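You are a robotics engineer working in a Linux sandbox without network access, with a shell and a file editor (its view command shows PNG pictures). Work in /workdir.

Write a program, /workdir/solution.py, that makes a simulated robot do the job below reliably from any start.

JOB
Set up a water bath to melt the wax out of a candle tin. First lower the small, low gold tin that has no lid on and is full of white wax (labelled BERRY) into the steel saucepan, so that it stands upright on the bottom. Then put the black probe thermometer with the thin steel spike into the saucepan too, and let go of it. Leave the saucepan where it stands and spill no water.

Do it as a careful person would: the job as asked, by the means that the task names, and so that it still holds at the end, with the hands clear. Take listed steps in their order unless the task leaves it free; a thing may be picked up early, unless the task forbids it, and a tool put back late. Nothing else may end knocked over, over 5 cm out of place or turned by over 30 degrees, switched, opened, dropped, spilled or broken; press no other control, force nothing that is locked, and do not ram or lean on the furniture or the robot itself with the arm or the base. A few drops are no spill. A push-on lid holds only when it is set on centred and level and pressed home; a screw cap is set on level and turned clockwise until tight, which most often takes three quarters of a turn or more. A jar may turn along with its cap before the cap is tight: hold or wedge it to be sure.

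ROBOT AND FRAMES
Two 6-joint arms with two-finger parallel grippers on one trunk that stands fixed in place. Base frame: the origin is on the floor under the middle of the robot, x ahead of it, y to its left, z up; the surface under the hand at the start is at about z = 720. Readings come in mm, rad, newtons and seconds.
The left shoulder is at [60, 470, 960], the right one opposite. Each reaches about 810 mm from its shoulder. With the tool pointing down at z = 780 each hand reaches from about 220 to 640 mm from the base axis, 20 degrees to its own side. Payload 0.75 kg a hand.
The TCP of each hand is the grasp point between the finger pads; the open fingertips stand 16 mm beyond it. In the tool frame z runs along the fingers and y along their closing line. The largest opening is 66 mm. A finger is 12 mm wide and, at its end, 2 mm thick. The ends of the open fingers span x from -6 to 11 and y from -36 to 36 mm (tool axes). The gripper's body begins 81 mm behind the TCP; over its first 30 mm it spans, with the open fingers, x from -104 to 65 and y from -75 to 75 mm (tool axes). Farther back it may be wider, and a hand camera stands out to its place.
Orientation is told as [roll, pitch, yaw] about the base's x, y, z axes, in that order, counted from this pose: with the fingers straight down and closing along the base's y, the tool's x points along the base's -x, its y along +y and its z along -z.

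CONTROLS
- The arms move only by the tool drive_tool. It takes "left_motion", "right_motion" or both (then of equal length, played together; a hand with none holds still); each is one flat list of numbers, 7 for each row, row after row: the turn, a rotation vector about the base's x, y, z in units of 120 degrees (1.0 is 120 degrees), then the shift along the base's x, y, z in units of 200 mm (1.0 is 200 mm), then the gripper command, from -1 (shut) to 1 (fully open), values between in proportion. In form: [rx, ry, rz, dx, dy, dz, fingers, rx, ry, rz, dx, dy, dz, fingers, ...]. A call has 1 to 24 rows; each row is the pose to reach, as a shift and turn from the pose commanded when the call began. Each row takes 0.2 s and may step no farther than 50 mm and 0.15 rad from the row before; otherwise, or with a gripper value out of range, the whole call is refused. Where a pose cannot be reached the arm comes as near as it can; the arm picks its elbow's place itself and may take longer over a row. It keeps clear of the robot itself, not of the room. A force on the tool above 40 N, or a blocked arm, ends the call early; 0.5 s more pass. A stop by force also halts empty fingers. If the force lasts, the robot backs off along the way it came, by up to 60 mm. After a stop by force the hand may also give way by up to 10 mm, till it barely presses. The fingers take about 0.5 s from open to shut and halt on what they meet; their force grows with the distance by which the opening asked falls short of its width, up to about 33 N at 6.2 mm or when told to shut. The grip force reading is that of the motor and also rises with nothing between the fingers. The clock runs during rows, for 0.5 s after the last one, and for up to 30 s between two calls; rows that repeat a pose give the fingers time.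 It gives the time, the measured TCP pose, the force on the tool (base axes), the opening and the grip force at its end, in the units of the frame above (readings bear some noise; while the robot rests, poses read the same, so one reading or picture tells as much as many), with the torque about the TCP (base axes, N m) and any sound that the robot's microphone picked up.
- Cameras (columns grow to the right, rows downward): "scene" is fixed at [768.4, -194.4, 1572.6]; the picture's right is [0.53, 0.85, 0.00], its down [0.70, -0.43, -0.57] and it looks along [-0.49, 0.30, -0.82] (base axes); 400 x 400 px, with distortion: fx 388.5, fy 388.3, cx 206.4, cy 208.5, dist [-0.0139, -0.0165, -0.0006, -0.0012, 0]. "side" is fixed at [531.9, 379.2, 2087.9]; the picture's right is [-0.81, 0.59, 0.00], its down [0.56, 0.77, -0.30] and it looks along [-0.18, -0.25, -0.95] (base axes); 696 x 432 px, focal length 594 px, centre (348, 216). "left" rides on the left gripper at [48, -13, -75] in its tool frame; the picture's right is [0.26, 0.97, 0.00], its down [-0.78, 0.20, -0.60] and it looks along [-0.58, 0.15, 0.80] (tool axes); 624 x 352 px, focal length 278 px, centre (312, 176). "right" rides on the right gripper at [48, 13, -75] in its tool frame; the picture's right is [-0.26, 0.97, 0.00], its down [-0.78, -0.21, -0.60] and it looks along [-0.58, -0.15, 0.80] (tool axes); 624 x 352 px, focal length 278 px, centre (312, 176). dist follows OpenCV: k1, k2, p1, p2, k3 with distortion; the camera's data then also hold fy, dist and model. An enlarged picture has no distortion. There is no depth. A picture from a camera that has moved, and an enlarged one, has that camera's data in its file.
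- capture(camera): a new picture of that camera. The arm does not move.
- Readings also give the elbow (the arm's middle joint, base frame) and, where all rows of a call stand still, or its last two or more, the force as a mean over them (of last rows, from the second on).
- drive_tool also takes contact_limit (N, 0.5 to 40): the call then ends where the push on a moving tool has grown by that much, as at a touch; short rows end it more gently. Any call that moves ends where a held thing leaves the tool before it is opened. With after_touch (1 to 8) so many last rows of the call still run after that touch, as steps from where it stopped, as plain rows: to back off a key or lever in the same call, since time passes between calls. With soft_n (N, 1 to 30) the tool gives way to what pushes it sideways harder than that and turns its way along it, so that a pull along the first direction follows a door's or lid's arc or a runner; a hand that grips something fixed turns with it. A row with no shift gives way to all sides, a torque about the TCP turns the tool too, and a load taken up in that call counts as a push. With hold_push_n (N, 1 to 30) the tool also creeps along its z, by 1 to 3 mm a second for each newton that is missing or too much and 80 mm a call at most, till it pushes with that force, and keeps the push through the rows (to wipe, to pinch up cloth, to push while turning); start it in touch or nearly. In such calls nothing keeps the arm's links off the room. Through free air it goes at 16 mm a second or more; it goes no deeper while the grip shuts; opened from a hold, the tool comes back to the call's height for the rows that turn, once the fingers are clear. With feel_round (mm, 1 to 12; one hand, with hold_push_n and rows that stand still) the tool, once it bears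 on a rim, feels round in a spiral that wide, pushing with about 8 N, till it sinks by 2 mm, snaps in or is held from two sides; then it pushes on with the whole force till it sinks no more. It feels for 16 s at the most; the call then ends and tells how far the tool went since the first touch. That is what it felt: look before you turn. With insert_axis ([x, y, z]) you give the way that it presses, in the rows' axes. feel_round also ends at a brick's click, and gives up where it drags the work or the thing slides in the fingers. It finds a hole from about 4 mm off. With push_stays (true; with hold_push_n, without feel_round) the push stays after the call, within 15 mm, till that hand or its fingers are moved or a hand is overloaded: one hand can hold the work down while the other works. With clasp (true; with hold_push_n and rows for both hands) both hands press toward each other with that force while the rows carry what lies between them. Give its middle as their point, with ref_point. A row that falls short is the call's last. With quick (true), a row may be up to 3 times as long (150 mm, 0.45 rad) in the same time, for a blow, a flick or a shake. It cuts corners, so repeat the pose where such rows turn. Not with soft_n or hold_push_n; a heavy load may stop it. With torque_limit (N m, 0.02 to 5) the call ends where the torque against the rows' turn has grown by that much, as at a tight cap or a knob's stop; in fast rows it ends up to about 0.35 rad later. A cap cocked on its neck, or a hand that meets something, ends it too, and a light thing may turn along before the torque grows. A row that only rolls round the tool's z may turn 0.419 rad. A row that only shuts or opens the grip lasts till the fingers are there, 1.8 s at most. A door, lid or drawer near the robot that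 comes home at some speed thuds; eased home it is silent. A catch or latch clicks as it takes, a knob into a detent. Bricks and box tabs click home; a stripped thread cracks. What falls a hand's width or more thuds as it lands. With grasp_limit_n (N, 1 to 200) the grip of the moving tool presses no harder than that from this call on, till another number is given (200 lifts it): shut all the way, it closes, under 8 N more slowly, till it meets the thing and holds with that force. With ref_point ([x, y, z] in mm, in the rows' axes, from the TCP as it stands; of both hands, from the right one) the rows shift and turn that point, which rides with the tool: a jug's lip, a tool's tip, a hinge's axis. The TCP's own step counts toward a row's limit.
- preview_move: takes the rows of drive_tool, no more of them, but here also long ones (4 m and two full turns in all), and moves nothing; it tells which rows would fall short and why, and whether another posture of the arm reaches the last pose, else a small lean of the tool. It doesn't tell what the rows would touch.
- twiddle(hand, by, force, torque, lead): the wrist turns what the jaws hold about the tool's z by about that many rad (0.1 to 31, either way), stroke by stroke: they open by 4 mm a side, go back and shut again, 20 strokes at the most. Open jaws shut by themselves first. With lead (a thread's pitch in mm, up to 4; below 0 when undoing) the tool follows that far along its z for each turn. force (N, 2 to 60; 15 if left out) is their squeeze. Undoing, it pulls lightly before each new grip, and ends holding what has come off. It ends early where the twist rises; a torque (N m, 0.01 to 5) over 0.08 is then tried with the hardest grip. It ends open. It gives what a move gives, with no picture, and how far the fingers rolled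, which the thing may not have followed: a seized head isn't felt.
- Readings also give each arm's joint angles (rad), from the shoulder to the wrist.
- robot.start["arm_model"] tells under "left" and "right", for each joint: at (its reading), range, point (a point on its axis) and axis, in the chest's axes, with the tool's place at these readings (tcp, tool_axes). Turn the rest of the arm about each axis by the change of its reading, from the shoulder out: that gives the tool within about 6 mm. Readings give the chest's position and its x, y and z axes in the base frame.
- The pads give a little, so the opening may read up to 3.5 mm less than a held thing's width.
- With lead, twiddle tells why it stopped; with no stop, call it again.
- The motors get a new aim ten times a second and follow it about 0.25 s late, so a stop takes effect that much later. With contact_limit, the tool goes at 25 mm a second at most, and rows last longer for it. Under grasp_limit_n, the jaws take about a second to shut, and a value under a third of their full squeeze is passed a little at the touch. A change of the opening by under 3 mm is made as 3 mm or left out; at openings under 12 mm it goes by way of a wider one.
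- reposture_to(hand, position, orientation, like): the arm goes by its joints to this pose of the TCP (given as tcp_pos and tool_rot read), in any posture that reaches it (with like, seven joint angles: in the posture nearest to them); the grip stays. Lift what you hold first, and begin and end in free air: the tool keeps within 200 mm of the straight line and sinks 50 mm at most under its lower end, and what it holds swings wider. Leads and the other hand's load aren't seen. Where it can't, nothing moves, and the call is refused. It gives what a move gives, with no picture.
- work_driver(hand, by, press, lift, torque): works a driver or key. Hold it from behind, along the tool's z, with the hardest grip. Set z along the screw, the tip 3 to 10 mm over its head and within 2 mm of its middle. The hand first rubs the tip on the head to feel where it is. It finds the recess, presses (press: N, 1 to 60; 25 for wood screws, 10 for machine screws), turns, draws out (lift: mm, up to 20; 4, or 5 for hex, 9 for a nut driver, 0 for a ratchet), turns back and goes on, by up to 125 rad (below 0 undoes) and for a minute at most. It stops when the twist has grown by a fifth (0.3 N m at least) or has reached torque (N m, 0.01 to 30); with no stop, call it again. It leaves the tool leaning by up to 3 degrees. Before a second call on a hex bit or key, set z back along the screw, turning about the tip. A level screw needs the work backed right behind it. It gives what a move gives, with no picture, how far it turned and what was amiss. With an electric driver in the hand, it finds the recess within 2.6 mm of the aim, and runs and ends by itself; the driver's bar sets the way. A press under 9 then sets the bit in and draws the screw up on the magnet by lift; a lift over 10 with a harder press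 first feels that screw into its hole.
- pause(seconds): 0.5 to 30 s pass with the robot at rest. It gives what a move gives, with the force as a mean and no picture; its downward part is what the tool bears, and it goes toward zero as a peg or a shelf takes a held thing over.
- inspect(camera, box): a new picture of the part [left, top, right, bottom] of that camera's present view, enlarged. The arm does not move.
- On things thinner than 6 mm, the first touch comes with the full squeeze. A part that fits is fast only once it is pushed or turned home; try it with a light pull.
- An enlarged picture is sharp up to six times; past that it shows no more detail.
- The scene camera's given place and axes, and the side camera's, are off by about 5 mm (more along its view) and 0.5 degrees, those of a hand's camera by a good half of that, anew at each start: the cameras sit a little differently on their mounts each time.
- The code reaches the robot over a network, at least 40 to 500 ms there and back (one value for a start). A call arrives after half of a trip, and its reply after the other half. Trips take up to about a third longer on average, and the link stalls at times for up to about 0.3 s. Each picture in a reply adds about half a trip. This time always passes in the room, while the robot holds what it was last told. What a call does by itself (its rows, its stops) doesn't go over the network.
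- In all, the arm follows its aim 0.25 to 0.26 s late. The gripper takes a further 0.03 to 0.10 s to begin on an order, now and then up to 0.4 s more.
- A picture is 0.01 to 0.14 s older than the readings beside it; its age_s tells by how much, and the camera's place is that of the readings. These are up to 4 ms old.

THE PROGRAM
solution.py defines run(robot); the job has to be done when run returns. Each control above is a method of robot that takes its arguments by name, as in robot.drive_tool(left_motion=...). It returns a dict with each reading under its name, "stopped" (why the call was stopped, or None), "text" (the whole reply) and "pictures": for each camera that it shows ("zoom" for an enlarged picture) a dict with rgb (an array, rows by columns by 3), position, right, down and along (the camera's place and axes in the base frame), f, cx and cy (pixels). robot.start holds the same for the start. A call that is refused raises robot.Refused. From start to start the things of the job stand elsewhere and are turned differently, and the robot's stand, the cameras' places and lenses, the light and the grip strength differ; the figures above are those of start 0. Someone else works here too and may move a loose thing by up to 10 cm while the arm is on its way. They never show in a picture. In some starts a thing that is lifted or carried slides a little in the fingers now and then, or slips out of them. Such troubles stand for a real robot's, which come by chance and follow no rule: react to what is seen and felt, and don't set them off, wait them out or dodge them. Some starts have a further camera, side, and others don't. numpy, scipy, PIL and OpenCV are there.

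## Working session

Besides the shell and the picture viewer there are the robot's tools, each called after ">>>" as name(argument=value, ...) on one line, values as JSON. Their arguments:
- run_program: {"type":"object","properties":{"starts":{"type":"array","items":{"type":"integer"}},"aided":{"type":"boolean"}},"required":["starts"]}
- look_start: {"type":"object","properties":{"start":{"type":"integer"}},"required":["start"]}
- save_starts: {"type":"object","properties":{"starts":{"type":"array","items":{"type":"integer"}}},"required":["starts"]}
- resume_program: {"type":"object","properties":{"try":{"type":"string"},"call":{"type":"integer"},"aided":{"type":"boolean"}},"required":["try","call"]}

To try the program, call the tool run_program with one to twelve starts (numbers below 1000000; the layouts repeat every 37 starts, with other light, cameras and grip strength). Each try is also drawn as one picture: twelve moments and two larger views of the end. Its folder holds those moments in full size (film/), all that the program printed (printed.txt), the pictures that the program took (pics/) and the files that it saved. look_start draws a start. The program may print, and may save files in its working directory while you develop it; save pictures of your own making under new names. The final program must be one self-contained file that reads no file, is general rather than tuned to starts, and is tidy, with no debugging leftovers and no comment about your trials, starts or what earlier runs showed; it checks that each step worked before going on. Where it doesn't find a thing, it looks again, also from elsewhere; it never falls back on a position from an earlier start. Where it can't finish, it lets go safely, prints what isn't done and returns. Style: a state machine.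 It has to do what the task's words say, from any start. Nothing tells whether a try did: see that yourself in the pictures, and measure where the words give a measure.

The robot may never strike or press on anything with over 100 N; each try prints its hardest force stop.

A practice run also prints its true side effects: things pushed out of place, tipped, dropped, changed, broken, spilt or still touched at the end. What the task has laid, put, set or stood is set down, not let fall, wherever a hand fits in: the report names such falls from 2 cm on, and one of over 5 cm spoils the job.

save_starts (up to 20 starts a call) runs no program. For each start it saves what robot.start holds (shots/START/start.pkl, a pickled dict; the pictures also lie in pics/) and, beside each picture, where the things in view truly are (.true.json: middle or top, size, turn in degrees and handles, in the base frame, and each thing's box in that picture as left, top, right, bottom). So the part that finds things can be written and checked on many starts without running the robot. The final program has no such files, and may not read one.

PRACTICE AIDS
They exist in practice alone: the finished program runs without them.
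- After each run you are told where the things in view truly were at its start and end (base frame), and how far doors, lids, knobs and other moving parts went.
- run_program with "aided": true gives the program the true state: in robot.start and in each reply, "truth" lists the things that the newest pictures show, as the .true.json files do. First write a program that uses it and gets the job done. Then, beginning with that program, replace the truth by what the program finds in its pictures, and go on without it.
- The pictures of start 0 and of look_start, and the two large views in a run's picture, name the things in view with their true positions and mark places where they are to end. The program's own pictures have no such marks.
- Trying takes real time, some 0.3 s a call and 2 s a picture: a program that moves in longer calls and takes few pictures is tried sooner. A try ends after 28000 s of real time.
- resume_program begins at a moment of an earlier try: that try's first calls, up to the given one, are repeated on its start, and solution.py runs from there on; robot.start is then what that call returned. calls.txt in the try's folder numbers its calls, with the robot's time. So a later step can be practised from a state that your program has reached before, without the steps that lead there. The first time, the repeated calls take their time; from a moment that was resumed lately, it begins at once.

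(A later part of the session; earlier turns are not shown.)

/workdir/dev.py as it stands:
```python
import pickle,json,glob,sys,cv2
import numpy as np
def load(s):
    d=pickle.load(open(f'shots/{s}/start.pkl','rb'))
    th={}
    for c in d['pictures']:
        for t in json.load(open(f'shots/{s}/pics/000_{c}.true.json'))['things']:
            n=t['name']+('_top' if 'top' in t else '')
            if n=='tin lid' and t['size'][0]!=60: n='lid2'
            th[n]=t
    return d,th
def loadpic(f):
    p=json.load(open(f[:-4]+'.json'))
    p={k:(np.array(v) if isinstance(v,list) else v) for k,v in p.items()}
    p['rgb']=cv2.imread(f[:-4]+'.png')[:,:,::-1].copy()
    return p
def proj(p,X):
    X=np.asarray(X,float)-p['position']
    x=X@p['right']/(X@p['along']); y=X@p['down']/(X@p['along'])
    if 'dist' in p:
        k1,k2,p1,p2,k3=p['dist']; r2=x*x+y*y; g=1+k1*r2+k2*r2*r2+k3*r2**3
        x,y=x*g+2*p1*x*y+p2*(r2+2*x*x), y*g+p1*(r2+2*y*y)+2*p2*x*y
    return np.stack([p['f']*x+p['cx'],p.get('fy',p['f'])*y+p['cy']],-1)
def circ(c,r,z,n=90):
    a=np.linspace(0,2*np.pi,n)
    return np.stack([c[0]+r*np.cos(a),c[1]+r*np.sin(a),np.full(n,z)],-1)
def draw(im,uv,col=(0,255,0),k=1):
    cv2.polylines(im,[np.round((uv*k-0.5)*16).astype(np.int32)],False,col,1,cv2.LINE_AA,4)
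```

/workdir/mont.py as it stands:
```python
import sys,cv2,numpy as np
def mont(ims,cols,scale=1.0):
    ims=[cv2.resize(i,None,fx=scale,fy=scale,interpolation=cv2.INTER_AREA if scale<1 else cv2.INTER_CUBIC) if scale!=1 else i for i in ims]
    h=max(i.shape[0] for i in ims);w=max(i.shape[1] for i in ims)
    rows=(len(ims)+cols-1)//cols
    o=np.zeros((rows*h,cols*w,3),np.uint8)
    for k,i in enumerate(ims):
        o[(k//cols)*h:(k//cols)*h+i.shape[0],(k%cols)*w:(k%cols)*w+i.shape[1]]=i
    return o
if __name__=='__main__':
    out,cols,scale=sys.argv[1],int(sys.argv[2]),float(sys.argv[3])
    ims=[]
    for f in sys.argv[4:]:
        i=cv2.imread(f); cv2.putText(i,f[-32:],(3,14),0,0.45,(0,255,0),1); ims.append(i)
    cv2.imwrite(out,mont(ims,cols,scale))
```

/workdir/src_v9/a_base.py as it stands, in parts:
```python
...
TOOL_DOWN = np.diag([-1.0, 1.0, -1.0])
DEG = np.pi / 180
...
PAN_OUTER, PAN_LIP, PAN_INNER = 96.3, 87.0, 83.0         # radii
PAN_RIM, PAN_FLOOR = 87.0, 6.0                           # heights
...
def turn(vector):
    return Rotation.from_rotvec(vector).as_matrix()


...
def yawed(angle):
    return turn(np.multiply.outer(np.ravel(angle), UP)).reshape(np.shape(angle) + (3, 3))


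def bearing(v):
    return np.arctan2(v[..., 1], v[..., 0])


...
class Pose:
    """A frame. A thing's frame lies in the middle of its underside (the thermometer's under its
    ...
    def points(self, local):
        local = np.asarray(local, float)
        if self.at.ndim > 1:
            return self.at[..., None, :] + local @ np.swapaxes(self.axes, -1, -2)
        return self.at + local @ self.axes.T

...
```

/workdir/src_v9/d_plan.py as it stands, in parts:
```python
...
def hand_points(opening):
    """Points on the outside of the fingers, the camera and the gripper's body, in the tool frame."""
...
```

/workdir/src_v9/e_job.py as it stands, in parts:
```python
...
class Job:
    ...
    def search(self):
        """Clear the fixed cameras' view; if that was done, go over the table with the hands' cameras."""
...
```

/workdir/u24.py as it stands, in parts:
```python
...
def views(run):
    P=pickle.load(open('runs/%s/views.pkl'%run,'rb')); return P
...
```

>>> run_program(starts=[157,158,159,160,161,162,163,164,165,166,167,168])

```text
start 157: the program ran to its end; ended at 247 s after 188 calls; force stops 0; side effects: none; picture: runs/035_start157/film.png
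truly, at the start (base frame, mm): candle tin middle [539.0, -113.0, 738.0], turned 93.0 degrees; saucepan top [451.0, 203.0, 726.0], turned -167.0 degrees; probe thermometer middle [366.0, -144.0, 728.0], turned -163.0 degrees; saucepan middle [381.0, 187.0, 763.0], turned -167.0 degrees; tin lid middle [400.0, -300.0, 726.0], turned -90.0 degrees; crumpled tissue middle [605.0, 24.0, 729.0], its own corners [[578.0, 60.0, 726.0], [584.0, -3.0, 720.0], [632.0, -6.0, 720.0], [626.0, 49.0, 721.0]], 61% lying open; scale power button middle [707.0, -133.0, 744.0], slid to -0.0 (shut 0.0, open 1.0); scale tare button middle [710.0, -150.0, 744.0], slid to -0.0 (shut 0.0, open 1.0); scale light button middle [712.0, -167.0, 744.0], slid to -0.0 (shut 0.0, open 1.0)
truly, at the end (base frame, mm): candle tin middle [448.0, 238.0, 744.0], turned 66.0 degrees; saucepan top [449.0, 207.0, 726.0], turned -166.0 degrees; probe thermometer middle [461.0, 193.0, 773.0], turned -167.0 degrees; saucepan middle [379.0, 189.0, 763.0], turned -166.0 degrees; tin lid middle [400.0, -300.0, 726.0], turned -90.0 degrees; thermometer hold button middle [489.0, 201.0, 801.0], slid to -0.0 (shut 0.0, open 1.0); thermometer power button middle [520.0, 208.0, 819.0], slid to -0.0 (shut 0.0, open 1.0)
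truly, parts that move: scale power button slides from 0 (shut) to 1 (open) mm: -0 at the start, -0 to -0 on the way, -0 at the end; scale tare button slides from 0 (shut) to 1 (open) mm: -0 at the start, -0 to -0 on the way, -0 at the end; scale light button slides from 0 (shut) to 1 (open) mm: -0 at the start, -0 to -0 on the way, -0 at the end; thermometer hold button slides from 0 (shut) to 1 (open) mm: -0 at the start, -0 to -0 on the way, -0 at the end; thermometer power button slides from 0 (shut) to 1 (open) mm: -0 at the start, -0 to -0 on the way, -0 at the end; notebook cover turns from 0 (shut) to 178 (open) degrees: -0 at the start, -0 to -0 on the way, -0 at the end; lighter button slides from 0 (shut) to 4 (open) mm: -0 at the start, -0 to -0 on the way, -0 at the end; gas knob turns from 0 (shut) to -120 (open) degrees: -0 at the start, -0 to -0 on the way, -0 at the end
The candle tin is not in the fingers; looking for it again.
Done: the tin stands in the saucepan and the thermometer leans in it.

start 158: the program ran to its end; ended at 202 s after 166 calls; force stops 0; side effects: none; picture: runs/035_start158/film.png
truly, at the start (base frame, mm): candle tin middle [424.0, -122.0, 738.0], turned 42.0 degrees; saucepan top [442.0, 162.0, 726.0], turned 150.0 degrees; probe thermometer middle [265.0, -175.0, 728.0], turned 144.0 degrees; saucepan middle [380.0, 198.0, 763.0], turned 150.0 degrees; thermometer hold button middle [297.0, -197.0, 738.0], slid to -0.0 (shut 0.0, open 1.0); thermometer power button middle [327.0, -219.0, 738.0], slid to -0.0 (shut 0.0, open 1.0); tin lid middle [400.0, -350.0, 726.0], turned -90.0 degrees; crumpled tissue middle [605.0, -26.0, 729.0], its own corners [[578.0, 10.0, 726.0], [584.0, -53.0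, 720.0], [632.0, -56.0, 720.0], [626.0, -1.0, 721.0]], 61% lying open
truly, at the end (base frame, mm): candle tin middle [433.0, 199.0, 744.0], turned -2.0 degrees; saucepan top [436.0, 172.0, 726.0], turned 154.0 degrees; probe thermometer middle [431.0, 159.0, 773.0], turned 12.0 degrees; saucepan middle [372.0, 203.0, 763.0], turned 154.0 degrees; tin lid middle [400.0, -350.0, 726.0], turned -90.0 degrees; thermometer power button middle [371.0, 147.0, 818.0], slid to -0.0 (shut 0.0, open 1.0); thermometer hold button middle [402.0, 154.0, 800.0], slid to -0.0 (shut 0.0, open 1.0)
truly, parts that move: thermometer hold button slides from 0 (shut) to 1 (open) mm: -0 at the start, -0 to -0 on the way, -0 at the end; thermometer power button slides from 0 (shut) to 1 (open) mm: -0 at the start, -0 to -0 on the way, -0 at the end; scale power button slides from 0 (shut) to 1 (open) mm: -0 at the start, -0 to -0 on the way, -0 at the end; scale tare button slides from 0 (shut) to 1 (open) mm: -0 at the start, -0 to -0 on the way, -0 at the end; scale light button slides from 0 (shut) to 1 (open) mm: -0 at the start, -0 to -0 on the way, -0 at the end; notebook cover turns from 0 (shut) to 178 (open) degrees: -0 at the start, -0 to -0 on the way, -0 at the end; lighter button slides from 0 (shut) to 4 (open) mm: -0 at the start, -0 to -0 on the way, -0 at the end
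Done: the tin stands in the saucepan and the thermometer leans in it.

start 159: the program ran to its end; ended at 206 s after 163 calls; force stops 0; side effects: none; picture: runs/035_start159/film.png
truly, at the start (base frame, mm): candle tin middle [430.0, -115.0, 738.0], turned -91.0 degrees; saucepan top [362.0, 213.0, 726.0], turned -112.0 degrees; probe thermometer middle [423.0, -270.0, 728.0], turned -97.0 degrees; saucepan middle [335.0, 146.0, 763.0], turned -112.0 degrees; tin lid middle [350.0, -300.0, 726.0], turned -90.0 degrees; crumpled tissue middle [555.0, 24.0, 729.0], its own corners [[528.0, 60.0, 726.0], [534.0, -3.0, 720.0], [582.0, -6.0, 720.0], [576.0, 49.0, 721.0]], 61% lying open; scale power button middle [657.0, -133.0, 744.0], slid to -0.0 (shut 0.0, open 1.0); scale tare button middle [659.0, -150.0, 744.0], slid to -0.0 (shut 0.0, open 1.0); scale light button middle [662.0, -167.0, 744.0], slid to -0.0 (shut 0.0, open 1.0)
truly, at the end (base frame, mm): candle tin middle [373.0, 234.0, 744.0], turned 91.0 degrees; saucepan top [362.0, 213.0, 726.0], turned -112.0 degrees; probe thermometer middle [349.0, 207.0, 773.0], turned -34.0 degrees; saucepan middle [335.0, 146.0, 763.0], turned -112.0 degrees; thermometer power button middle [299.0, 243.0, 818.0], slid to -0.0 (shut 0.0, open 1.0); thermometer hold button middle [325.0, 225.0, 800.0], slid to -0.0 (shut 0.0, open 1.0); tin lid middle [350.0, -300.0, 726.0], turned -90.0 degrees; spoon middle [540.0, -485.0, 729.0], turned 6.0 degrees; fresh tissue middle [529.0, -600.0, 721.0], its own corners [[480.0, -545.0, 721.0], [470.0, -644.0, 720.0], [573.0, -655.0, 720.0], [582.0, -556.0, 720.0]], 100% lying open; notebook cover middle [588.0, -340.0, 726.0], turned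 to -0.0 degrees (shut 0.0, open 178.0)
truly, parts that move: scale power button slides from 0 (shut) to 1 (open) mm: -0 at the start, -0 to -0 on the way, -0 at the end; scale tare button slides from 0 (shut) to 1 (open) mm: -0 at the start, -0 to -0 on the way, -0 at the end; scale light button slides from 0 (shut) to 1 (open) mm: -0 at the start, -0 to -0 on the way, -0 at the end; thermometer power button slides from 0 (shut) to 1 (open) mm: -0 at the start, -0 to -0 on the way, -0 at the end; thermometer hold button slides from 0 (shut) to 1 (open) mm: -0 at the start, -0 to -0 on the way, -0 at the end; notebook cover turns from 0 (shut) to 178 (open) degrees: -0 at the start, -0 to -0 on the way, -0 at the end; lighter button slides from 0 (shut) to 4 (open) mm: -0 at the start, -0 to -0 on the way, -0 at the end; gas knob turns from 0 (shut) to -120 (open) degrees: -0 at the start, -0 to -0 on the way, -0 at the end
Done: the tin stands in the saucepan and the thermometer leans in it.

start 160: the program ran to its end; ended at 138 s after 120 calls; force stops 0; side effects: none; picture: runs/035_start160/film.png
truly, at the start (base frame, mm): candle tin middle [381.0, -17.0, 738.0], turned 29.0 degrees; saucepan top [502.0, 281.0, 726.0], turned -178.0 degrees; probe thermometer middle [567.0, -79.0, 728.0], turned -53.0 degrees; saucepan middle [430.0, 278.0, 763.0], turned -178.0 degrees; tin lid middle [400.0, -250.0, 726.0], turned -90.0 degrees
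truly, at the end (base frame, mm): candle tin middle [507.0, 265.0, 744.0], turned 33.0 degrees; saucepan top [501.0, 281.0, 726.0], turned -178.0 degrees; probe thermometer middle [484.0, 289.0, 774.0], turned 39.0 degrees; saucepan middle [429.0, 279.0, 763.0], turned -178.0 degrees; thermometer power button middle [437.0, 249.0, 819.0], slid to -0.0 (shut 0.0, open 1.0); thermometer hold button middle [462.0, 269.0, 801.0], slid to -0.0 (shut 0.0, open 1.0); tin lid middle [400.0, -250.0, 726.0], turned -90.0 degrees; fresh tissue middle [579.0, -550.0, 721.0], its own corners [[531.0, -495.0, 721.0], [520.0, -594.0, 720.0], [623.0, -605.0, 720.0], [632.0, -505.0, 720.0]], 100% lying open
truly, parts that move: thermometer power button slides from 0 (shut) to 1 (open) mm: -0 at the start, -0 to -0 on the way, -0 at the end; thermometer hold button slides from 0 (shut) to 1 (open) mm: -0 at the start, -0 to -0 on the way, -0 at the end; scale power button slides from 0 (shut) to 1 (open) mm: -0 at the start, -0 to -0 on the way, -0 at the end; scale tare button slides from 0 (shut) to 1 (open) mm: -0 at the start, -0 to -0 on the way, -0 at the end; scale light button slides from 0 (shut) to 1 (open) mm: -0 at the start, -0 to -0 on the way, -0 at the end; notebook cover turns from 0 (shut) to 178 (open) degrees: -0 at the start, -0 to -0 on the way, -0 at the end; lighter button slides from 0 (shut) to 4 (open) mm: -0 at the start, -0 to -0 on the way, -0 at the end; gas knob turns from 0 (shut) to -120 (open) degrees: -0 at the start, -0 to -0 on the way, -0 at the end
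Done: the tin stands in the saucepan and the thermometer leans in it.

start 161: the program ran to its end; ended at 110 s after 99 calls; force stops 0; side effects: none; picture: runs/035_start161/film.png
truly, at the start (base frame, mm): candle tin middle [558.0, -114.0, 738.0], turned -77.0 degrees; saucepan top [388.0, 39.0, 726.0], turned 89.0 degrees; probe thermometer middle [279.0, -177.0, 728.0], turned 148.0 degrees; saucepan middle [389.0, 111.0, 763.0], turned 89.0 degrees; tin lid middle [400.0, -350.0, 726.0], turned -90.0 degrees; crumpled tissue middle [605.0, -26.0, 729.0], its own corners [[578.0, 10.0, 726.0], [584.0, -53.0, 720.0], [632.0, -56.0, 720.0], [626.0, -1.0, 721.0]], 61% lying open; lighter middle [694.0, 18.0, 726.0], turned -60.0 degrees
truly, at the end (base frame, mm): candle tin middle [414.0, 45.0, 744.0], turned -78.0 degrees; saucepan top [388.0, 39.0, 726.0], turned 89.0 degrees; probe thermometer middle [377.0, 40.0, 773.0], turned -57.0 degrees; saucepan middle [389.0, 111.0, 763.0], turned 89.0 degrees; tin lid middle [400.0, -350.0, 726.0], turned -90.0 degrees; thermometer power button middle [344.0, 92.0, 818.0], slid to -0.0 (shut 0.0, open 1.0)
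truly, parts that move: thermometer hold button slides from 0 (shut) to 1 (open) mm: -0 at the start, -0 to -0 on the way, -0 at the end; thermometer power button slides from 0 (shut) to 1 (open) mm: -0 at the start, -0 to -0 on the way, -0 at the end; scale power button slides from 0 (shut) to 1 (open) mm: -0 at the start, -0 to -0 on the way, -0 at the end; scale tare button slides from 0 (shut) to 1 (open) mm: -0 at the start, -0 to -0 on the way, -0 at the end; scale light button slides from 0 (shut) to 1 (open) mm: -0 at the start, -0 to -0 on the way, -0 at the end; notebook cover turns from 0 (shut) to 178 (open) degrees: -0 at the start, -0 to -0 on the way, -0 at the end; lighter button slides from 0 (shut) to 4 (open) mm: -0 at the start, -0 to -0 on the way, -0 at the end
Done: the tin stands in the saucepan and the thermometer leans in it.

start 162: the program ran to its end; ended at 163 s after 155 calls; force stops 0; side effects: none; picture: runs/035_start162/film.png
truly, at the start (base frame, mm): candle tin middle [404.0, -119.0, 738.0], turned -152.0 degrees; saucepan top [448.0, 64.0, 726.0], turned 169.0 degrees; probe thermometer middle [524.0, -175.0, 728.0], turned 75.0 degrees; saucepan middle [377.0, 77.0, 763.0], turned 169.0 degrees; tin lid middle [400.0, -350.0, 726.0], turned -90.0 degrees; crumpled tissue middle [605.0, -26.0, 729.0], its own corners [[578.0, 10.0, 726.0], [584.0, -53.0, 720.0], [632.0, -56.0, 720.0], [626.0, -1.0, 721.0]], 61% lying open
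truly, at the end (base frame, mm): candle tin middle [435.0, 94.0, 744.0], turned -132.0 degrees; saucepan top [449.0, 67.0, 726.0], turned 171.0 degrees; probe thermometer middle [444.0, 57.0, 773.0], turned 13.0 degrees; saucepan middle [378.0, 78.0, 763.0], turned 171.0 degrees; tin lid middle [400.0, -350.0, 726.0], turned -90.0 degrees
truly, parts that move: thermometer power button slides from 0 (shut) to 1 (open) mm: -0 at the start, -0 to -0 on the way, -0 at the end; thermometer hold button slides from 0 (shut) to 1 (open) mm: -0 at the start, -0 to -0 on the way, -0 at the end; scale power button slides from 0 (shut) to 1 (open) mm: -0 at the start, -0 to -0 on the way, -0 at the end; scale tare button slides from 0 (shut) to 1 (open) mm: -0 at the start, -0 to -0 on the way, -0 at the end; scale light button slides from 0 (shut) to 1 (open) mm: -0 at the start, -0 to -0 on the way, -0 at the end; notebook cover turns from 0 (shut) to 178 (open) degrees: -0 at the start, -0 to -0 on the way, -0 at the end
Done: the tin stands in the saucepan and the thermometer leans in it.

start 163: the program ran to its end; ended at 132 s after 120 calls; force stops 0; side effects: none; picture: runs/035_start163/film.png
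truly, at the start (base frame, mm): candle tin middle [239.0, -55.0, 738.0], turned -180.0 degrees; saucepan top [301.0, 218.0, 726.0], turned 8.0 degrees; probe thermometer middle [317.0, -19.0, 728.0], turned 105.0 degrees; saucepan middle [372.0, 228.0, 763.0], turned 8.0 degrees; thermometer power button middle [337.0, -92.0, 738.0], slid to -0.0 (shut 0.0, open 1.0); crumpled tissue middle [555.0, 24.0, 729.0], its own corners [[528.0, 60.0, 726.0], [534.0, -3.0, 720.0], [582.0, -6.0, 720.0], [576.0, 49.0, 721.0]], 61% lying open; tin lid middle [350.0, -300.0, 726.0], turned -90.0 degrees; scale power button middle [657.0, -133.0, 744.0], slid to -0.0 (shut 0.0, open 1.0); scale tare button middle [659.0, -150.0, 744.0], slid to -0.0 (shut 0.0, open 1.0); lighter middle [644.0, 68.0, 726.0], turned -60.0 degrees; scale light button middle [662.0, -167.0, 744.0], slid to -0.0 (shut 0.0, open 1.0); wooden stick middle [734.0, -47.0, 765.0], turned -108.0 degrees; black pen middle [702.0, 210.0, 725.0], turned 111.0 degrees; paper tissue middle [615.0, -287.0, 720.0], its own corners [[543.0, -274.0, 720.0], [597.0, -358.0, 720.0], [686.0, -301.0, 720.0], [633.0, -217.0, 720.0]], 100% lying open
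truly, at the end (base frame, mm): candle tin middle [292.0, 233.0, 744.0], turned 119.0 degrees; saucepan top [301.0, 218.0, 726.0], turned 8.0 degrees; probe thermometer middle [301.0, 197.0, 774.0], turned 23.0 degrees; saucepan middle [372.0, 228.0, 763.0], turned 8.0 degrees; tin lid middle [350.0, -300.0, 726.0], turned -90.0 degrees; thermometer hold button middle [274.0, 188.0, 801.0], slid to -0.0 (shut 0.0, open 1.0); thermometer power button middle [244.0, 176.0, 819.0], slid to -0.0 (shut 0.0, open 1.0); fresh tissue middle [529.0, -600.0, 721.0], its own corners [[480.0, -545.0, 721.0], [470.0, -644.0, 720.0], [573.0, -655.0, 720.0], [582.0, -556.0, 720.0]], 100% lying open; spoon middle [540.0, -485.0, 729.0], turned 6.0 degrees
truly, parts that move: thermometer power button slides from 0 (shut) to 1 (open) mm: -0 at the start, -0 to -0 on the way, -0 at the end; scale power button slides from 0 (shut) to 1 (open) mm: -0 at the start, -0 to -0 on the way, -0 at the end; scale tare button slides from 0 (shut) to 1 (open) mm: -0 at the start, -0 to -0 on the way, -0 at the end; scale light button slides from 0 (shut) to 1 (open) mm: -0 at the start, -0 to -0 on the way, -0 at the end; thermometer hold button slides from 0 (shut) to 1 (open) mm: -0 at the start, -0 to -0 on the way, -0 at the end; notebook cover turns from 0 (shut) to 178 (open) degrees: -0 at the start, -0 to -0 on the way, -0 at the end; gas knob turns from 0 (shut) to -120 (open) degrees: -0 at the start, -0 to -0 on the way, -0 at the end
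Done: the tin stands in the saucepan and the thermometer leans in it.

start 164: the program ran to its end; ended at 214 s after 160 calls; force stops 0; side effects: none; picture: runs/035_start164/film.png
truly, at the start (base frame, mm): candle tin middle [360.0, -64.0, 738.0], turned -84.0 degrees; saucepan top [388.0, 163.0, 726.0], turned 105.0 degrees; probe thermometer middle [230.0, -146.0, 728.0], turned 134.0 degrees; saucepan middle [370.0, 233.0, 763.0], turned 105.0 degrees; tin lid middle [350.0, -300.0, 726.0], turned -90.0 degrees; crumpled tissue middle [555.0, 24.0, 729.0], its own corners [[528.0, 60.0, 726.0], [534.0, -3.0, 720.0], [582.0, -6.0, 720.0], [576.0, 49.0, 721.0]], 61% lying open; scale power button middle [657.0, -133.0, 744.0], slid to -0.0 (shut 0.0, open 1.0); scale tare button middle [659.0, -150.0, 744.0], slid to -0.0 (shut 0.0, open 1.0); scale light button middle [662.0, -167.0, 744.0], slid to -0.0 (shut 0.0, open 1.0); paper tissue middle [615.0, -287.0, 720.0], its own corners [[543.0, -274.0, 720.0], [597.0, -358.0, 720.0], [686.0, -301.0, 720.0], [633.0, -217.0, 720.0]], 100% lying open; notebook cover middle [588.0, -340.0, 726.0], turned to -0.0 degrees (shut 0.0, open 178.0); notebook middle [588.0, -340.0, 723.0], turned -76.0 degrees; lighter middle [644.0, 68.0, 726.0], turned -60.0 degrees
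truly, at the end (base frame, mm): candle tin middle [378.0, 187.0, 744.0], turned -133.0 degrees; saucepan top [388.0, 163.0, 726.0], turned 105.0 degrees; probe thermometer middle [386.0, 147.0, 773.0], turned 20.0 degrees; saucepan middle [370.0, 232.0, 763.0], turned 105.0 degrees; tin lid middle [350.0, -300.0, 726.0], turned -90.0 degrees; thermometer power button middle [327.0, 127.0, 818.0], slid to -0.0 (shut 0.0, open 1.0); thermometer hold button middle [358.0, 138.0, 800.0], slid to -0.0 (shut 0.0, open 1.0); fresh tissue middle [529.0, -600.0, 721.0], its own corners [[480.0, -545.0, 721.0], [470.0, -644.0, 720.0], [573.0, -655.0, 720.0], [582.0, -556.0, 720.0]], 100% lying open; spoon middle [540.0, -485.0, 729.0], turned 6.0 degrees
truly, parts that move: scale power button slides from 0 (shut) to 1 (open) mm: -0 at the start, -0 to -0 on the way, -0 at the end; scale tare button slides from 0 (shut) to 1 (open) mm: -0 at the start, -0 to -0 on the way, -0 at the end; scale light button slides from 0 (shut) to 1 (open) mm: -0 at the start, -0 to -0 on the way, -0 at the end; notebook cover turns from 0 (shut) to 178 (open) degrees: -0 at the start, -0 to -0 on the way, -0 at the end; thermometer power button slides from 0 (shut) to 1 (open) mm: -0 at the start, -0 to -0 on the way, -0 at the end; thermometer hold button slides from 0 (shut) to 1 (open) mm: -0 at the start, -0 to -0 on the way, -0 at the end
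The candle tin is not in the fingers; looking for it again.
Done: the tin stands in the saucepan and the thermometer leans in it.

start 165: the program ran to its end; ended at 188 s after 158 calls; force stops 0; side effects: none; picture: runs/035_start165/film.png
truly, at the start (base frame, mm): candle tin middle [465.0, -107.0, 738.0], turned 89.0 degrees; saucepan top [400.0, 150.0, 726.0], turned 90.0 degrees; probe thermometer middle [296.0, -55.0, 728.0], turned 139.0 degrees; saucepan middle [400.0, 222.0, 763.0], turned 90.0 degrees; tin lid middle [350.0, -300.0, 726.0], turned -90.0 degrees; crumpled tissue middle [555.0, 24.0, 729.0], its own corners [[528.0, 60.0, 726.0], [534.0, -3.0, 720.0], [582.0, -6.0, 720.0], [576.0, 49.0, 721.0]], 61% lying open; scale power button middle [657.0, -133.0, 744.0], slid to -0.0 (shut 0.0, open 1.0)
truly, at the end (base frame, mm): candle tin middle [389.0, 174.0, 744.0], turned 88.0 degrees; saucepan top [400.0, 150.0, 726.0], turned 90.0 degrees; probe thermometer middle [397.0, 138.0, 773.0], turned 22.0 degrees; saucepan middle [400.0, 222.0, 763.0], turned 90.0 degrees; tin lid middle [350.0, -300.0, 726.0], turned -90.0 degrees; thermometer power button middle [340.0, 115.0, 818.0], slid to -0.0 (shut 0.0, open 1.0); spoon middle [540.0, -485.0, 729.0], turned 6.0 degrees; fresh tissue middle [529.0, -600.0, 721.0], its own corners [[481.0, -545.0, 721.0], [470.0, -644.0, 720.0], [573.0, -655.0, 720.0], [582.0, -555.0, 720.0]], 100% lying open; thermometer hold button middle [370.0, 128.0, 800.0], slid to -0.0 (shut 0.0, open 1.0)
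truly, parts that move: scale power button slides from 0 (shut) to 1 (open) mm: -0 at the start, -0 to -0 on the way, -0 at the end; thermometer power button slides from 0 (shut) to 1 (open) mm: -0 at the start, -0 to -0 on the way, -0 at the end; thermometer hold button slides from 0 (shut) to 1 (open) mm: -0 at the start, -0 to -0 on the way, -0 at the end; scale tare button slides from 0 (shut) to 1 (open) mm: -0 at the start, -0 to -0 on the way, -0 at the end; scale light button slides from 0 (shut) to 1 (open) mm: -0 at the start, -0 to -0 on the way, -0 at the end; notebook cover turns from 0 (shut) to 178 (open) degrees: -0 at the start, -0 to -0 on the way, -0 at the end; lighter button slides from 0 (shut) to 4 (open) mm: -0 at the start, -0 to -0 on the way, -0 at the end
Done: the tin stands in the saucepan and the thermometer leans in it.

start 166: the program ran to its end; ended at 205 s after 171 calls; force stops 0; side effects: none; picture: runs/035_start166/film.png
truly, at the start (base frame, mm): candle tin middle [409.0, -79.0, 738.0], turned -17.0 degrees; saucepan top [448.0, 114.0, 726.0], turned 179.0 degrees; probe thermometer middle [342.0, -228.0, 728.0], turned -166.0 degrees; saucepan middle [376.0, 115.0, 763.0], turned 179.0 degrees; thermometer power button middle [416.0, -209.0, 738.0], slid to -0.0 (shut 0.0, open 1.0); tin lid middle [350.0, -350.0, 726.0], turned -90.0 degrees; crumpled tissue middle [555.0, -26.0, 729.0], its own corners [[528.0, 10.0, 726.0], [534.0, -53.0, 720.0], [582.0, -56.0, 720.0], [576.0, -1.0, 721.0]], 61% lying open; scale power button middle [657.0, -183.0, 744.0], slid to -0.0 (shut 0.0, open 1.0); scale tare button middle [659.0, -200.0, 744.0], slid to -0.0 (shut 0.0, open 1.0); scale light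 button middle [662.0, -217.0, 744.0], slid to -0.0 (shut 0.0, open 1.0); paper tissue middle [615.0, -337.0, 720.0], its own corners [[543.0, -324.0, 720.0], [597.0, -408.0, 720.0], [686.0, -351.0, 720.0], [633.0, -267.0, 720.0]], 100% lying open; notebook cover middle [588.0, -390.0, 726.0], turned to -0.0 degrees (shut 0.0, open 178.0); notebook middle [588.0, -390.0, 723.0], turned -76.0 degrees; lighter middle [644.0, 18.0, 726.0], turned -60.0 degrees; rag middle [701.0, -274.0, 730.0], its own corners [[655.0, -242.0, 724.0], [675.0, -303.0, 722.0], [739.0, -309.0, 725.0], [738.0, -243.0, 726.0]], 54% lying open; black pen middle [702.0, 160.0, 725.0], turned 111.0 degrees
truly, at the end (base frame, mm): candle tin middle [447.0, 144.0, 744.0], turned 27.0 degrees; saucepan top [448.0, 114.0, 726.0], turned 179.0 degrees; probe thermometer middle [458.0, 104.0, 773.0], turned -164.0 degrees; saucepan middle [376.0, 115.0, 763.0], turned 179.0 degrees; tin lid middle [350.0, -350.0, 726.0], turned -90.0 degrees; spoon middle [540.0, -535.0, 729.0], turned 6.0 degrees; notebook cover middle [588.0, -390.0, 726.0], turned to -0.0 degrees (shut 0.0, open 178.0); notebook middle [588.0, -390.0, 723.0], turned -76.0 degrees; fresh tissue middle [529.0, -650.0, 721.0], its own corners [[480.0, -595.0, 721.0], [470.0, -694.0, 720.0], [572.0, -705.0, 720.0], [582.0, -606.0, 720.0]], 100% lying open
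truly, parts that move: thermometer power button slides from 0 (shut) to 1 (open) mm: -0 at the start, -0 to -0 on the way, -0 at the end; scale power button slides from 0 (shut) to 1 (open) mm: -0 at the start, -0 to -0 on the way, -0 at the end; scale tare button slides from 0 (shut) to 1 (open) mm: -0 at the start, -0 to -0 on the way, -0 at the end; scale light button slides from 0 (shut) to 1 (open) mm: -0 at the start, -0 to -0 on the way, -0 at the end; notebook cover turns from 0 (shut) to 178 (open) degrees: -0 at the start, -0 to -0 on the way, -0 at the end; thermometer hold button slides from 0 (shut) to 1 (open) mm: -0 at the start, -0 to -0 on the way, -0 at the end; lighter button slides from 0 (shut) to 4 (open) mm: -0 at the start, -0 to -0 on the way, -0 at the end; gas knob turns from 0 (shut) to -120 (open) degrees: -0 at the start, -0 to -0 on the way, -0 at the end
Done: the tin stands in the saucepan and the thermometer leans in it.

start 167: the program ran to its end; ended at 208 s after 156 calls; force stops 0; side effects: none; picture: runs/035_start167/film.png
truly, at the start (base frame, mm): candle tin middle [509.0, -118.0, 738.0], turned 17.0 degrees; saucepan top [437.0, 131.0, 726.0], turned 150.0 degrees; probe thermometer middle [313.0, -119.0, 728.0], turned 86.0 degrees; saucepan middle [375.0, 167.0, 763.0], turned 150.0 degrees; tin lid middle [400.0, -350.0, 726.0], turned -90.0 degrees; crumpled tissue middle [605.0, -26.0, 729.0], its own corners [[578.0, 10.0, 726.0], [584.0, -53.0, 720.0], [632.0, -56.0, 720.0], [626.0, -1.0, 721.0]], 61% lying open; scale power button middle [707.0, -183.0, 744.0], slid to -0.0 (shut 0.0, open 1.0); scale tare button middle [709.0, -200.0, 744.0], slid to -0.0 (shut 0.0, open 1.0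); scale light button middle [712.0, -217.0, 744.0], slid to -0.0 (shut 0.0, open 1.0); notebook cover middle [638.0, -390.0, 726.0], turned to -0.0 degrees (shut 0.0, open 178.0); paper tissue middle [665.0, -337.0, 720.0], its own corners [[593.0, -324.0, 720.0], [647.0, -408.0, 720.0], [736.0, -351.0, 720.0], [683.0, -267.0, 720.0]], 100% lying open; notebook middle [638.0, -390.0, 723.0], turned -76.0 degrees
truly, at the end (base frame, mm): candle tin middle [433.0, 161.0, 744.0], turned 64.0 degrees; saucepan top [437.0, 131.0, 726.0], turned 150.0 degrees; probe thermometer middle [433.0, 115.0, 773.0], turned 13.0 degrees; saucepan middle [375.0, 167.0, 763.0], turned 150.0 degrees; tin lid middle [400.0, -350.0, 726.0], turned -90.0 degrees; thermometer power button middle [372.0, 103.0, 819.0], slid to -0.0 (shut 0.0, open 1.0); thermometer hold button middle [404.0, 110.0, 801.0], slid to -0.0 (shut 0.0, open 1.0)
truly, parts that move: scale power button slides from 0 (shut) to 1 (open) mm: -0 at the start, -0 to -0 on the way, -0 at the end; scale tare button slides from 0 (shut) to 1 (open) mm: -0 at the start, -0 to -0 on the way, -0 at the end; scale light button slides from 0 (shut) to 1 (open) mm: -0 at the start, -0 to -0 on the way, -0 at the end; notebook cover turns from 0 (shut) to 178 (open) degrees: -0 at the start, -0 to -0 on the way, -0 at the end; thermometer power button slides from 0 (shut) to 1 (open) mm: -0 at the start, -0 to -0 on the way, -0 at the end; thermometer hold button slides from 0 (shut) to 1 (open) mm: -0 at the start, -0 to -0 on the way, -0 at the end; lighter button slides from 0 (shut) to 4 (open) mm: -0 at the start, -0 to -0 on the way, -0 at the end
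Done: the tin stands in the saucepan and the thermometer leans in it.

start 168: the program ran to its end; ended at 358 s after 241 calls; force stops 0; side effects: none; picture: runs/035_start168/film.png
truly, at the start (base frame, mm): candle tin middle [550.0, -104.0, 738.0], turned 100.0 degrees; saucepan top [477.0, 73.0, 726.0], turned 175.0 degrees; probe thermometer middle [357.0, -125.0, 728.0], turned 161.0 degrees; saucepan middle [405.0, 79.0, 763.0], turned 175.0 degrees; tin lid middle [450.0, -300.0, 726.0], turned -90.0 degrees; notebook cover middle [688.0, -340.0, 726.0], turned to -0.0 degrees (shut 0.0, open 178.0); notebook middle [688.0, -340.0, 723.0], turned -75.0 degrees; paper tissue middle [715.0, -287.0, 720.0], its own corners [[643.0, -273.0, 720.0], [697.0, -358.0, 720.0], [787.0, -301.0, 720.0], [733.0, -216.0, 720.0]], 100% lying open
truly, at the end (base frame, mm): candle tin middle [463.0, 99.0, 744.0], turned -178.0 degrees; saucepan top [477.0, 75.0, 726.0], turned 177.0 degrees; probe thermometer middle [476.0, 62.0, 773.0], turned 29.0 degrees; saucepan middle [405.0, 79.0, 763.0], turned 177.0 degrees; tin lid middle [450.0, -300.0, 726.0], turned -90.0 degrees
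truly, parts that move: notebook cover turns from 0 (shut) to 178 (open) degrees: -0 at the start, -0 to -0 on the way, -0 at the end; thermometer power button slides from 0 (shut) to 1 (open) mm: -0 at the start, -0 to -0 on the way, -0 at the end; thermometer hold button slides from 0 (shut) to 1 (open) mm: -0 at the start, -0 to -0 on the way, -0 at the end; scale power button slides from 0 (shut) to 1 (open) mm: -0 at the start, -0 to -0 on the way, -0 at the end; scale tare button slides from 0 (shut) to 1 (open) mm: -0 at the start, -0 to -0 on the way, -0 at the end; scale light button slides from 0 (shut) to 1 (open) mm: -0 at the start, -0 to -0 on the way, -0 at the end; lighter button slides from 0 (shut) to 4 (open) mm: -0 at the start, -0 to -0 on the way, -0 at the end
The candle tin is not in the fingers; looking for it again.
Done: the tin stands in the saucepan and the thermometer leans in it.
```

```bash
cd /workdir && ls runs/035_start158 runs/035_start158/pics | tr '\n' ' ' | cut -c1-1500; echo; sed -n 60,100p runs/035_start158/calls.txt | cut -c1-220
```

```text
runs/035_start158: calls.txt film film.png pics printed.txt solution.py  runs/035_start158/pics: 000_left.json 000_left.png 000_right.json 000_right.png 000_scene.json 000_scene.png 000_side.json 000_side.png 001_scene.json 001_scene.png 002_zoom.json 002_zoom.png 003_zoom.json 003_zoom.png 004_zoom.json 004_zoom.png 005_side.json 005_side.png 010_right.json 010_right.png 014_right.json 014_right.png 022_right.json 022_right.png 024_right.json 024_right.png 028_right.json 028_right.png 030_right.json 030_right.png 035_right.json 035_right.png 039_right.json 039_right.png 042_right.json 042_right.png 047_right.json 047_right.png 059_right.json 059_right.png 065_left.json 065_left.png 069_left.json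 069_left.png 071_left.json 071_left.png 074_left.json 074_left.png 078_left.json 078_left.png 081_left.json 081_left.png 086_left.json 086_left.png 090_left.json 090_left.png 093_left.json 093_left.png 108_left.json 108_left.png 116_right.json 116_right.png 119_right.json 119_right.png 123_right.json 123_right.png 129_right.json 129_right.png 136_right.json 136_right.png 143_right.json 143_right.png 145_right.json 145_right.png 154_right.json 154_right.png 161_left.json 161_left.png 163_left.json 163_left.png 165_left.json 165_left.png 170_left.json 170_left.png 175_left.json 175_left.png 178_left.json 178_left.png 183_left.json 183_left.png 194_left.json 194_left.png 

60 67.1 s capture
61 68.5 s drive_tool
62 69.6 s drive_tool
63 69.8 s capture
64 71.0 s drive_tool
65 71.9 s drive_tool
66 72.1 s capture
67 73.4 s drive_tool
68 74.3 s drive_tool
69 74.5 s capture
70 76.2 s drive_tool
71 77.5 s drive_tool
72 78.5 s drive_tool
73 78.8 s capture
74 80.2 s drive_tool
75 82.6 s drive_tool
76 82.8 s capture
77 85.4 s drive_tool
78 86.5 s drive_tool
79 86.7 s capture
80 87.8 s drive_tool
81 88.7 s drive_tool
82 89.6 s drive_tool
83 90.5 s drive_tool
84 91.4 s drive_tool
85 93.8 s drive_tool
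86 95.5 s drive_tool
87 96.6 s drive_tool
88 97.7 s drive_tool
89 98.8 s drive_tool
90 99.7 s drive_tool
91 99.9 s capture
92 105.2 s drive_tool
93 110.3 s drive_tool
94 111.2 s drive_tool
95 112.4 s drive_tool
96 113.3 s drive_tool
97 113.5 s capture
98 116.2 s drive_tool
99 117.1 s drive_tool
100 117.3 s capture
```

View /workdir/runs/035_start158/film.png

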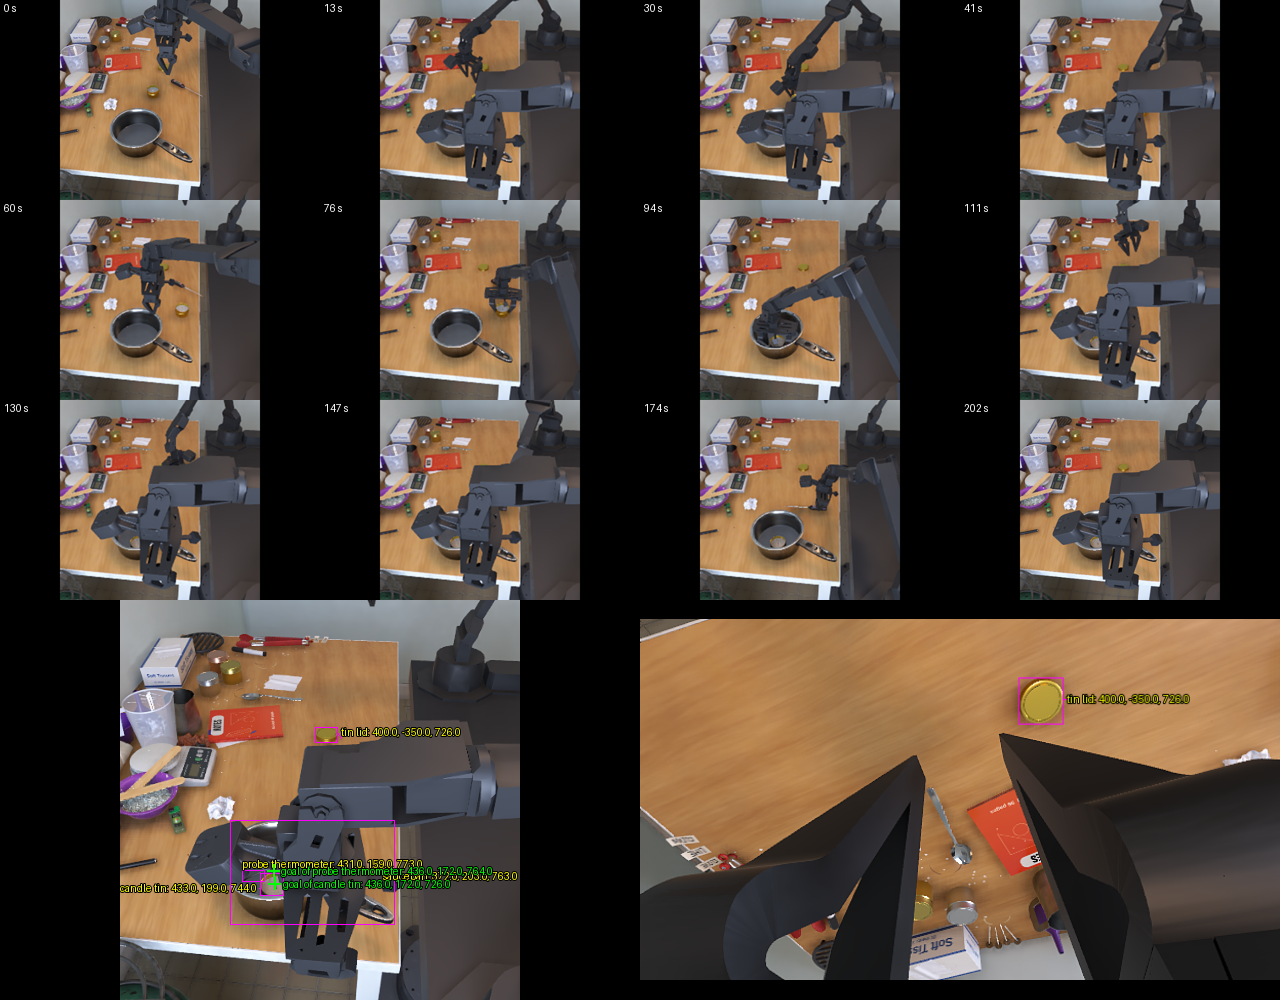

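```bash
cd /workdir && cat > w3.py <<'E'
from devlib import *
import re,sys
def arr(s): return np.array(s.split(),float)
def gap(points,pan):
    r=np.linalg.norm(points[:,:2]-pan[:2],axis=1); h=points[:,2]-pan[2]
    g=np.maximum(np.abs(r-(PAN_OUTER+PAN_INNER)/2)-(PAN_OUTER-PAN_INNER)/2,h-PAN_RIM); return g.min(),g.argmin()
for d in [d for p in sys.argv[1:] for d in sorted(glob.glob('runs/%s_start*'%p))]:
    P=pickle.load(open(d+'/views.pkl','rb')); k=-1; state=None; out={}; pan=None; info=''
    for l in open(d+'/log.txt'):
        if l.startswith('=='):
            state=l.split()[1]; what=l.split()[4] if len(l.split())>4 else ''
            m=re.search(r'hold \[(.*?)\] \[(.*?)\] place \[(.*?)\] (\S+) skew \[(.*?)\]',l)
            if m: hold,holdr,place,skew=arr(m[1]),arr(m[2]),arr(m[3]),arr(m[5])*DEG
        m=re.match(r'\s+fit o\d+ sauce ok sup ([\d.]+) seen ([\d.]+) \[(.*?)\] d \[(.*?)\] n \[(.*?)\]',l)
        if m and state=='bring' and what=='candle': pan=arr(m[3])+np.append(arr(m[5])*DEG,0)*85; pan[2]=place[2]-6
        if re.match(r'    [lr] t\d',l):
            k+=1
            if state in('set_down','release') and what=='candle' and pan is not None:
                name,sh,tu,r0,r1,st=P['moves'][k]; at=np.array(r1[name+'_tcp_pos']); S=np.array([60,470 if name=='left' else -470,960.])
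                b=bearing(at-S); ax=yawed(b)@turn(skew)@yawed(-b)@Rotation.from_euler('xyz',r1[name+'_tool_rot']).as_matrix()@TOOL_DOWN
                hp=hand_points(r1[name+'_opening']); g,i=gap(Pose(at,ax).points(hp),pan)
                if state not in out or g<out[state][0]: out[state]=(g,hp[i],at[2]-pan[2])
                info='%s hold %s off %.0f'%(name[0],holdr,np.linalg.norm((place-pan)[:2]))
    print(d[5:],info,*['| %s %.0f %s h%.0f'%(s,*v) for s,v in out.items()])
E
python3 w3.py 032 033 034
```

```text
032_start101 l hold [-0.   0.3 -0.1] off 24 | set_down 9 [ 65.  25. -66.] h30 | release 7 [ 20. -60. -58.] h29
032_start102 l hold [ 0.1 -0.3 -0. ] off 24 | set_down 12 [ 20.  -55.4 -58. ] h40 | release 8 [ 20. -60. -58.] h34
032_start103 l hold [-0.3  5.   0.3] off 24 | set_down 9 [-104.  -37.  -81.] h26 | release 9 [-104.  -37.  -81.] h26
032_start104 l hold [-0.4  3.7 -0.4] off 24 | set_down 10 [-104.   37.  -81.] h27 | release 10 [-104.   37.  -81.] h27
032_start105 l hold [ 0.5  8.  -0.3] off 24 | set_down 3 [-104.    0.  -81.] h28 | release 4 [-104.    0.  -81.] h29
032_start106 l hold [0.1 6.1 0.1] off 24 | set_down 12 [-104.  -37.  -81.] h28 | release 12 [-104.  -37.  -81.] h28
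032_start107 l hold [0.9 5.3 0. ] off 24 | set_down 10 [ 65. -25. -66.] h27 | release 10 [ 65. -25. -66.] h27
032_start108 l hold [ 0.1  5.5 -0.1] off 24 | set_down 11 [-104.  -37.  -81.] h29 | release 12 [-104.  -37.  -81.] h29
032_start109 r hold [-0.1 -4.5  0.1] off 20 | set_down 2 [ 65.  25. -66.] h29 | release 1 [ 65.  25. -66.] h27
032_start110 l hold [0.  1.9 0.5] off 24 | set_down 13 [ 20.   55.4 -58. ] h37 | release 9 [ 20. -60. -58.] h36
033_start133 l hold [-0.7 -9.9  0.2] off 24 | set_down 11 [-29.  -55.4 -58. ] h36 | release 8 [-29. -60. -58.] h35
033_start134 r hold [ 0.3 -8.6  0.3] off 24 | set_down 1 [ 65. -25. -66.] h30 | release 1 [ 65. -25. -66.] h29
033_start135 l hold [0.2 0.9 0.1] off 24 | set_down 9 [ 20.   55.4 -58. ] h38 | release 9 [ 20. -60. -58.] h30
033_start136 l hold [-1.6  1.   0.1] off 24 | set_down 8 [ 65. -25. -66.] h26 | release 8 [ 65. -25. -66.] h26
033_start137 l hold [-1.6  6.4  0.1] off 24 | set_down 9 [-104.   37.  -81.] h27 | release 9 [-104.   37.  -81.] h27
033_start138 l hold [ 0.4  0.3 -0. ] off 24 | set_down 8 [ 65. -25. -66.] h29 | release 7 [ 20. -60. -58.] h29
033_start139 l hold [-0.1  2.   0.1] off 24 | set_down 10 [ 20.   55.4 -58. ] h38 | release 9 [ 20.  60. -58.] h38
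033_start140 l hold [-1.2  5.3  0.1] off 24 | set_down 10 [-104.   37.  -81.] h26 | release 10 [-104.   37.  -81.] h26
033_start141 l hold [-0.8  4.6 -0.2] off 24 | set_down 9 [-104.   37.  -81.] h28 | release 9 [-104.   37.  -81.] h28
033_start142 l hold [-0.   6.3 -0.1] off 24 | set_down 8 [-104.  -37.  -81.] h27 | release 9 [-104.  -37.  -81.] h27
033_start143 l hold [  0.  -11.2   0.2] off 24 | set_down 9 [ 65.  75. -81.] h28 | release 9 [-29.  60. -58.] h28
033_start144 l hold [-1.4  4.5 -0.1] off 24 | set_down 10 [ 65. -25. -66.] h26 | release 10 [ 65. -25. -66.] h26
034_start145 l hold [-1.4  3.9 -0.2] off 24 | set_down 9 [ 65.  25. -66.] h26 | release 9 [ 65.  25. -66.] h26
034_start146 r hold [-0.6 -4.2 -0.1] off 24 | set_down 2 [ 65.  25. -66.] h29 | release -1 [ 65.  25. -66.] h25
034_start147 l hold [ 0.4  7.1 -0.2] off 24 | set_down 10 [-104.  -37.  -81.] h30 | release 10 [-104.  -37.  -81.] h30
034_start148 l hold [0.8 5.3 0.1] off 24 | set_down 15 [ 20.  -55.4 -58. ] h39 | release 11 [ 20. -60. -58.] h39
034_start149 l hold [0.1 5.2 0.1] off 24 | set_down 12 [-104.  -37.  -81.] h29 | release 13 [-104.  -37.  -81.] h29
034_start150 l hold [-0.9  1.3  0.2] off 24 | set_down 9 [ 20.  -55.5 -58. ] h36 | release 10 [ 65. -25. -66.] h28
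034_start151 l hold [-0.8  5.6  0.2] off 24 | set_down 12 [ 20.  -55.5 -58. ] h38 | release 12 [ 20.  60. -58.] h29
034_start152 l hold [ 0.8 -0.3 -0.1] off 24 | set_down 2 [ 65. -25. -66.] h24 | release 3 [ 65. -25. -66.] h24
034_start153 l hold [1.  5.1 0.5] off 24 | set_down 14 [ 65. -25. -66.] h31 | release 12 [ 20. -60. -58.] h30
034_start154 l hold [ -0.5 -12.6  -0.1] off 24 | set_down 7 [ 65.  75. -81.] h28 | release 7 [ 65.  75. -81.] h28
034_start155 l hold [  0.  -11.2   0.1] off 24 | set_down 10 [ 65. -75. -81.] h28 | release 9 [-29.  60. -58.] h28
034_start156 l hold [-0.8  4.9 -0.2] off 24 | set_down 10 [-104.   37.  -81.] h30 | release 10 [-104.   37.  -81.] h30
```

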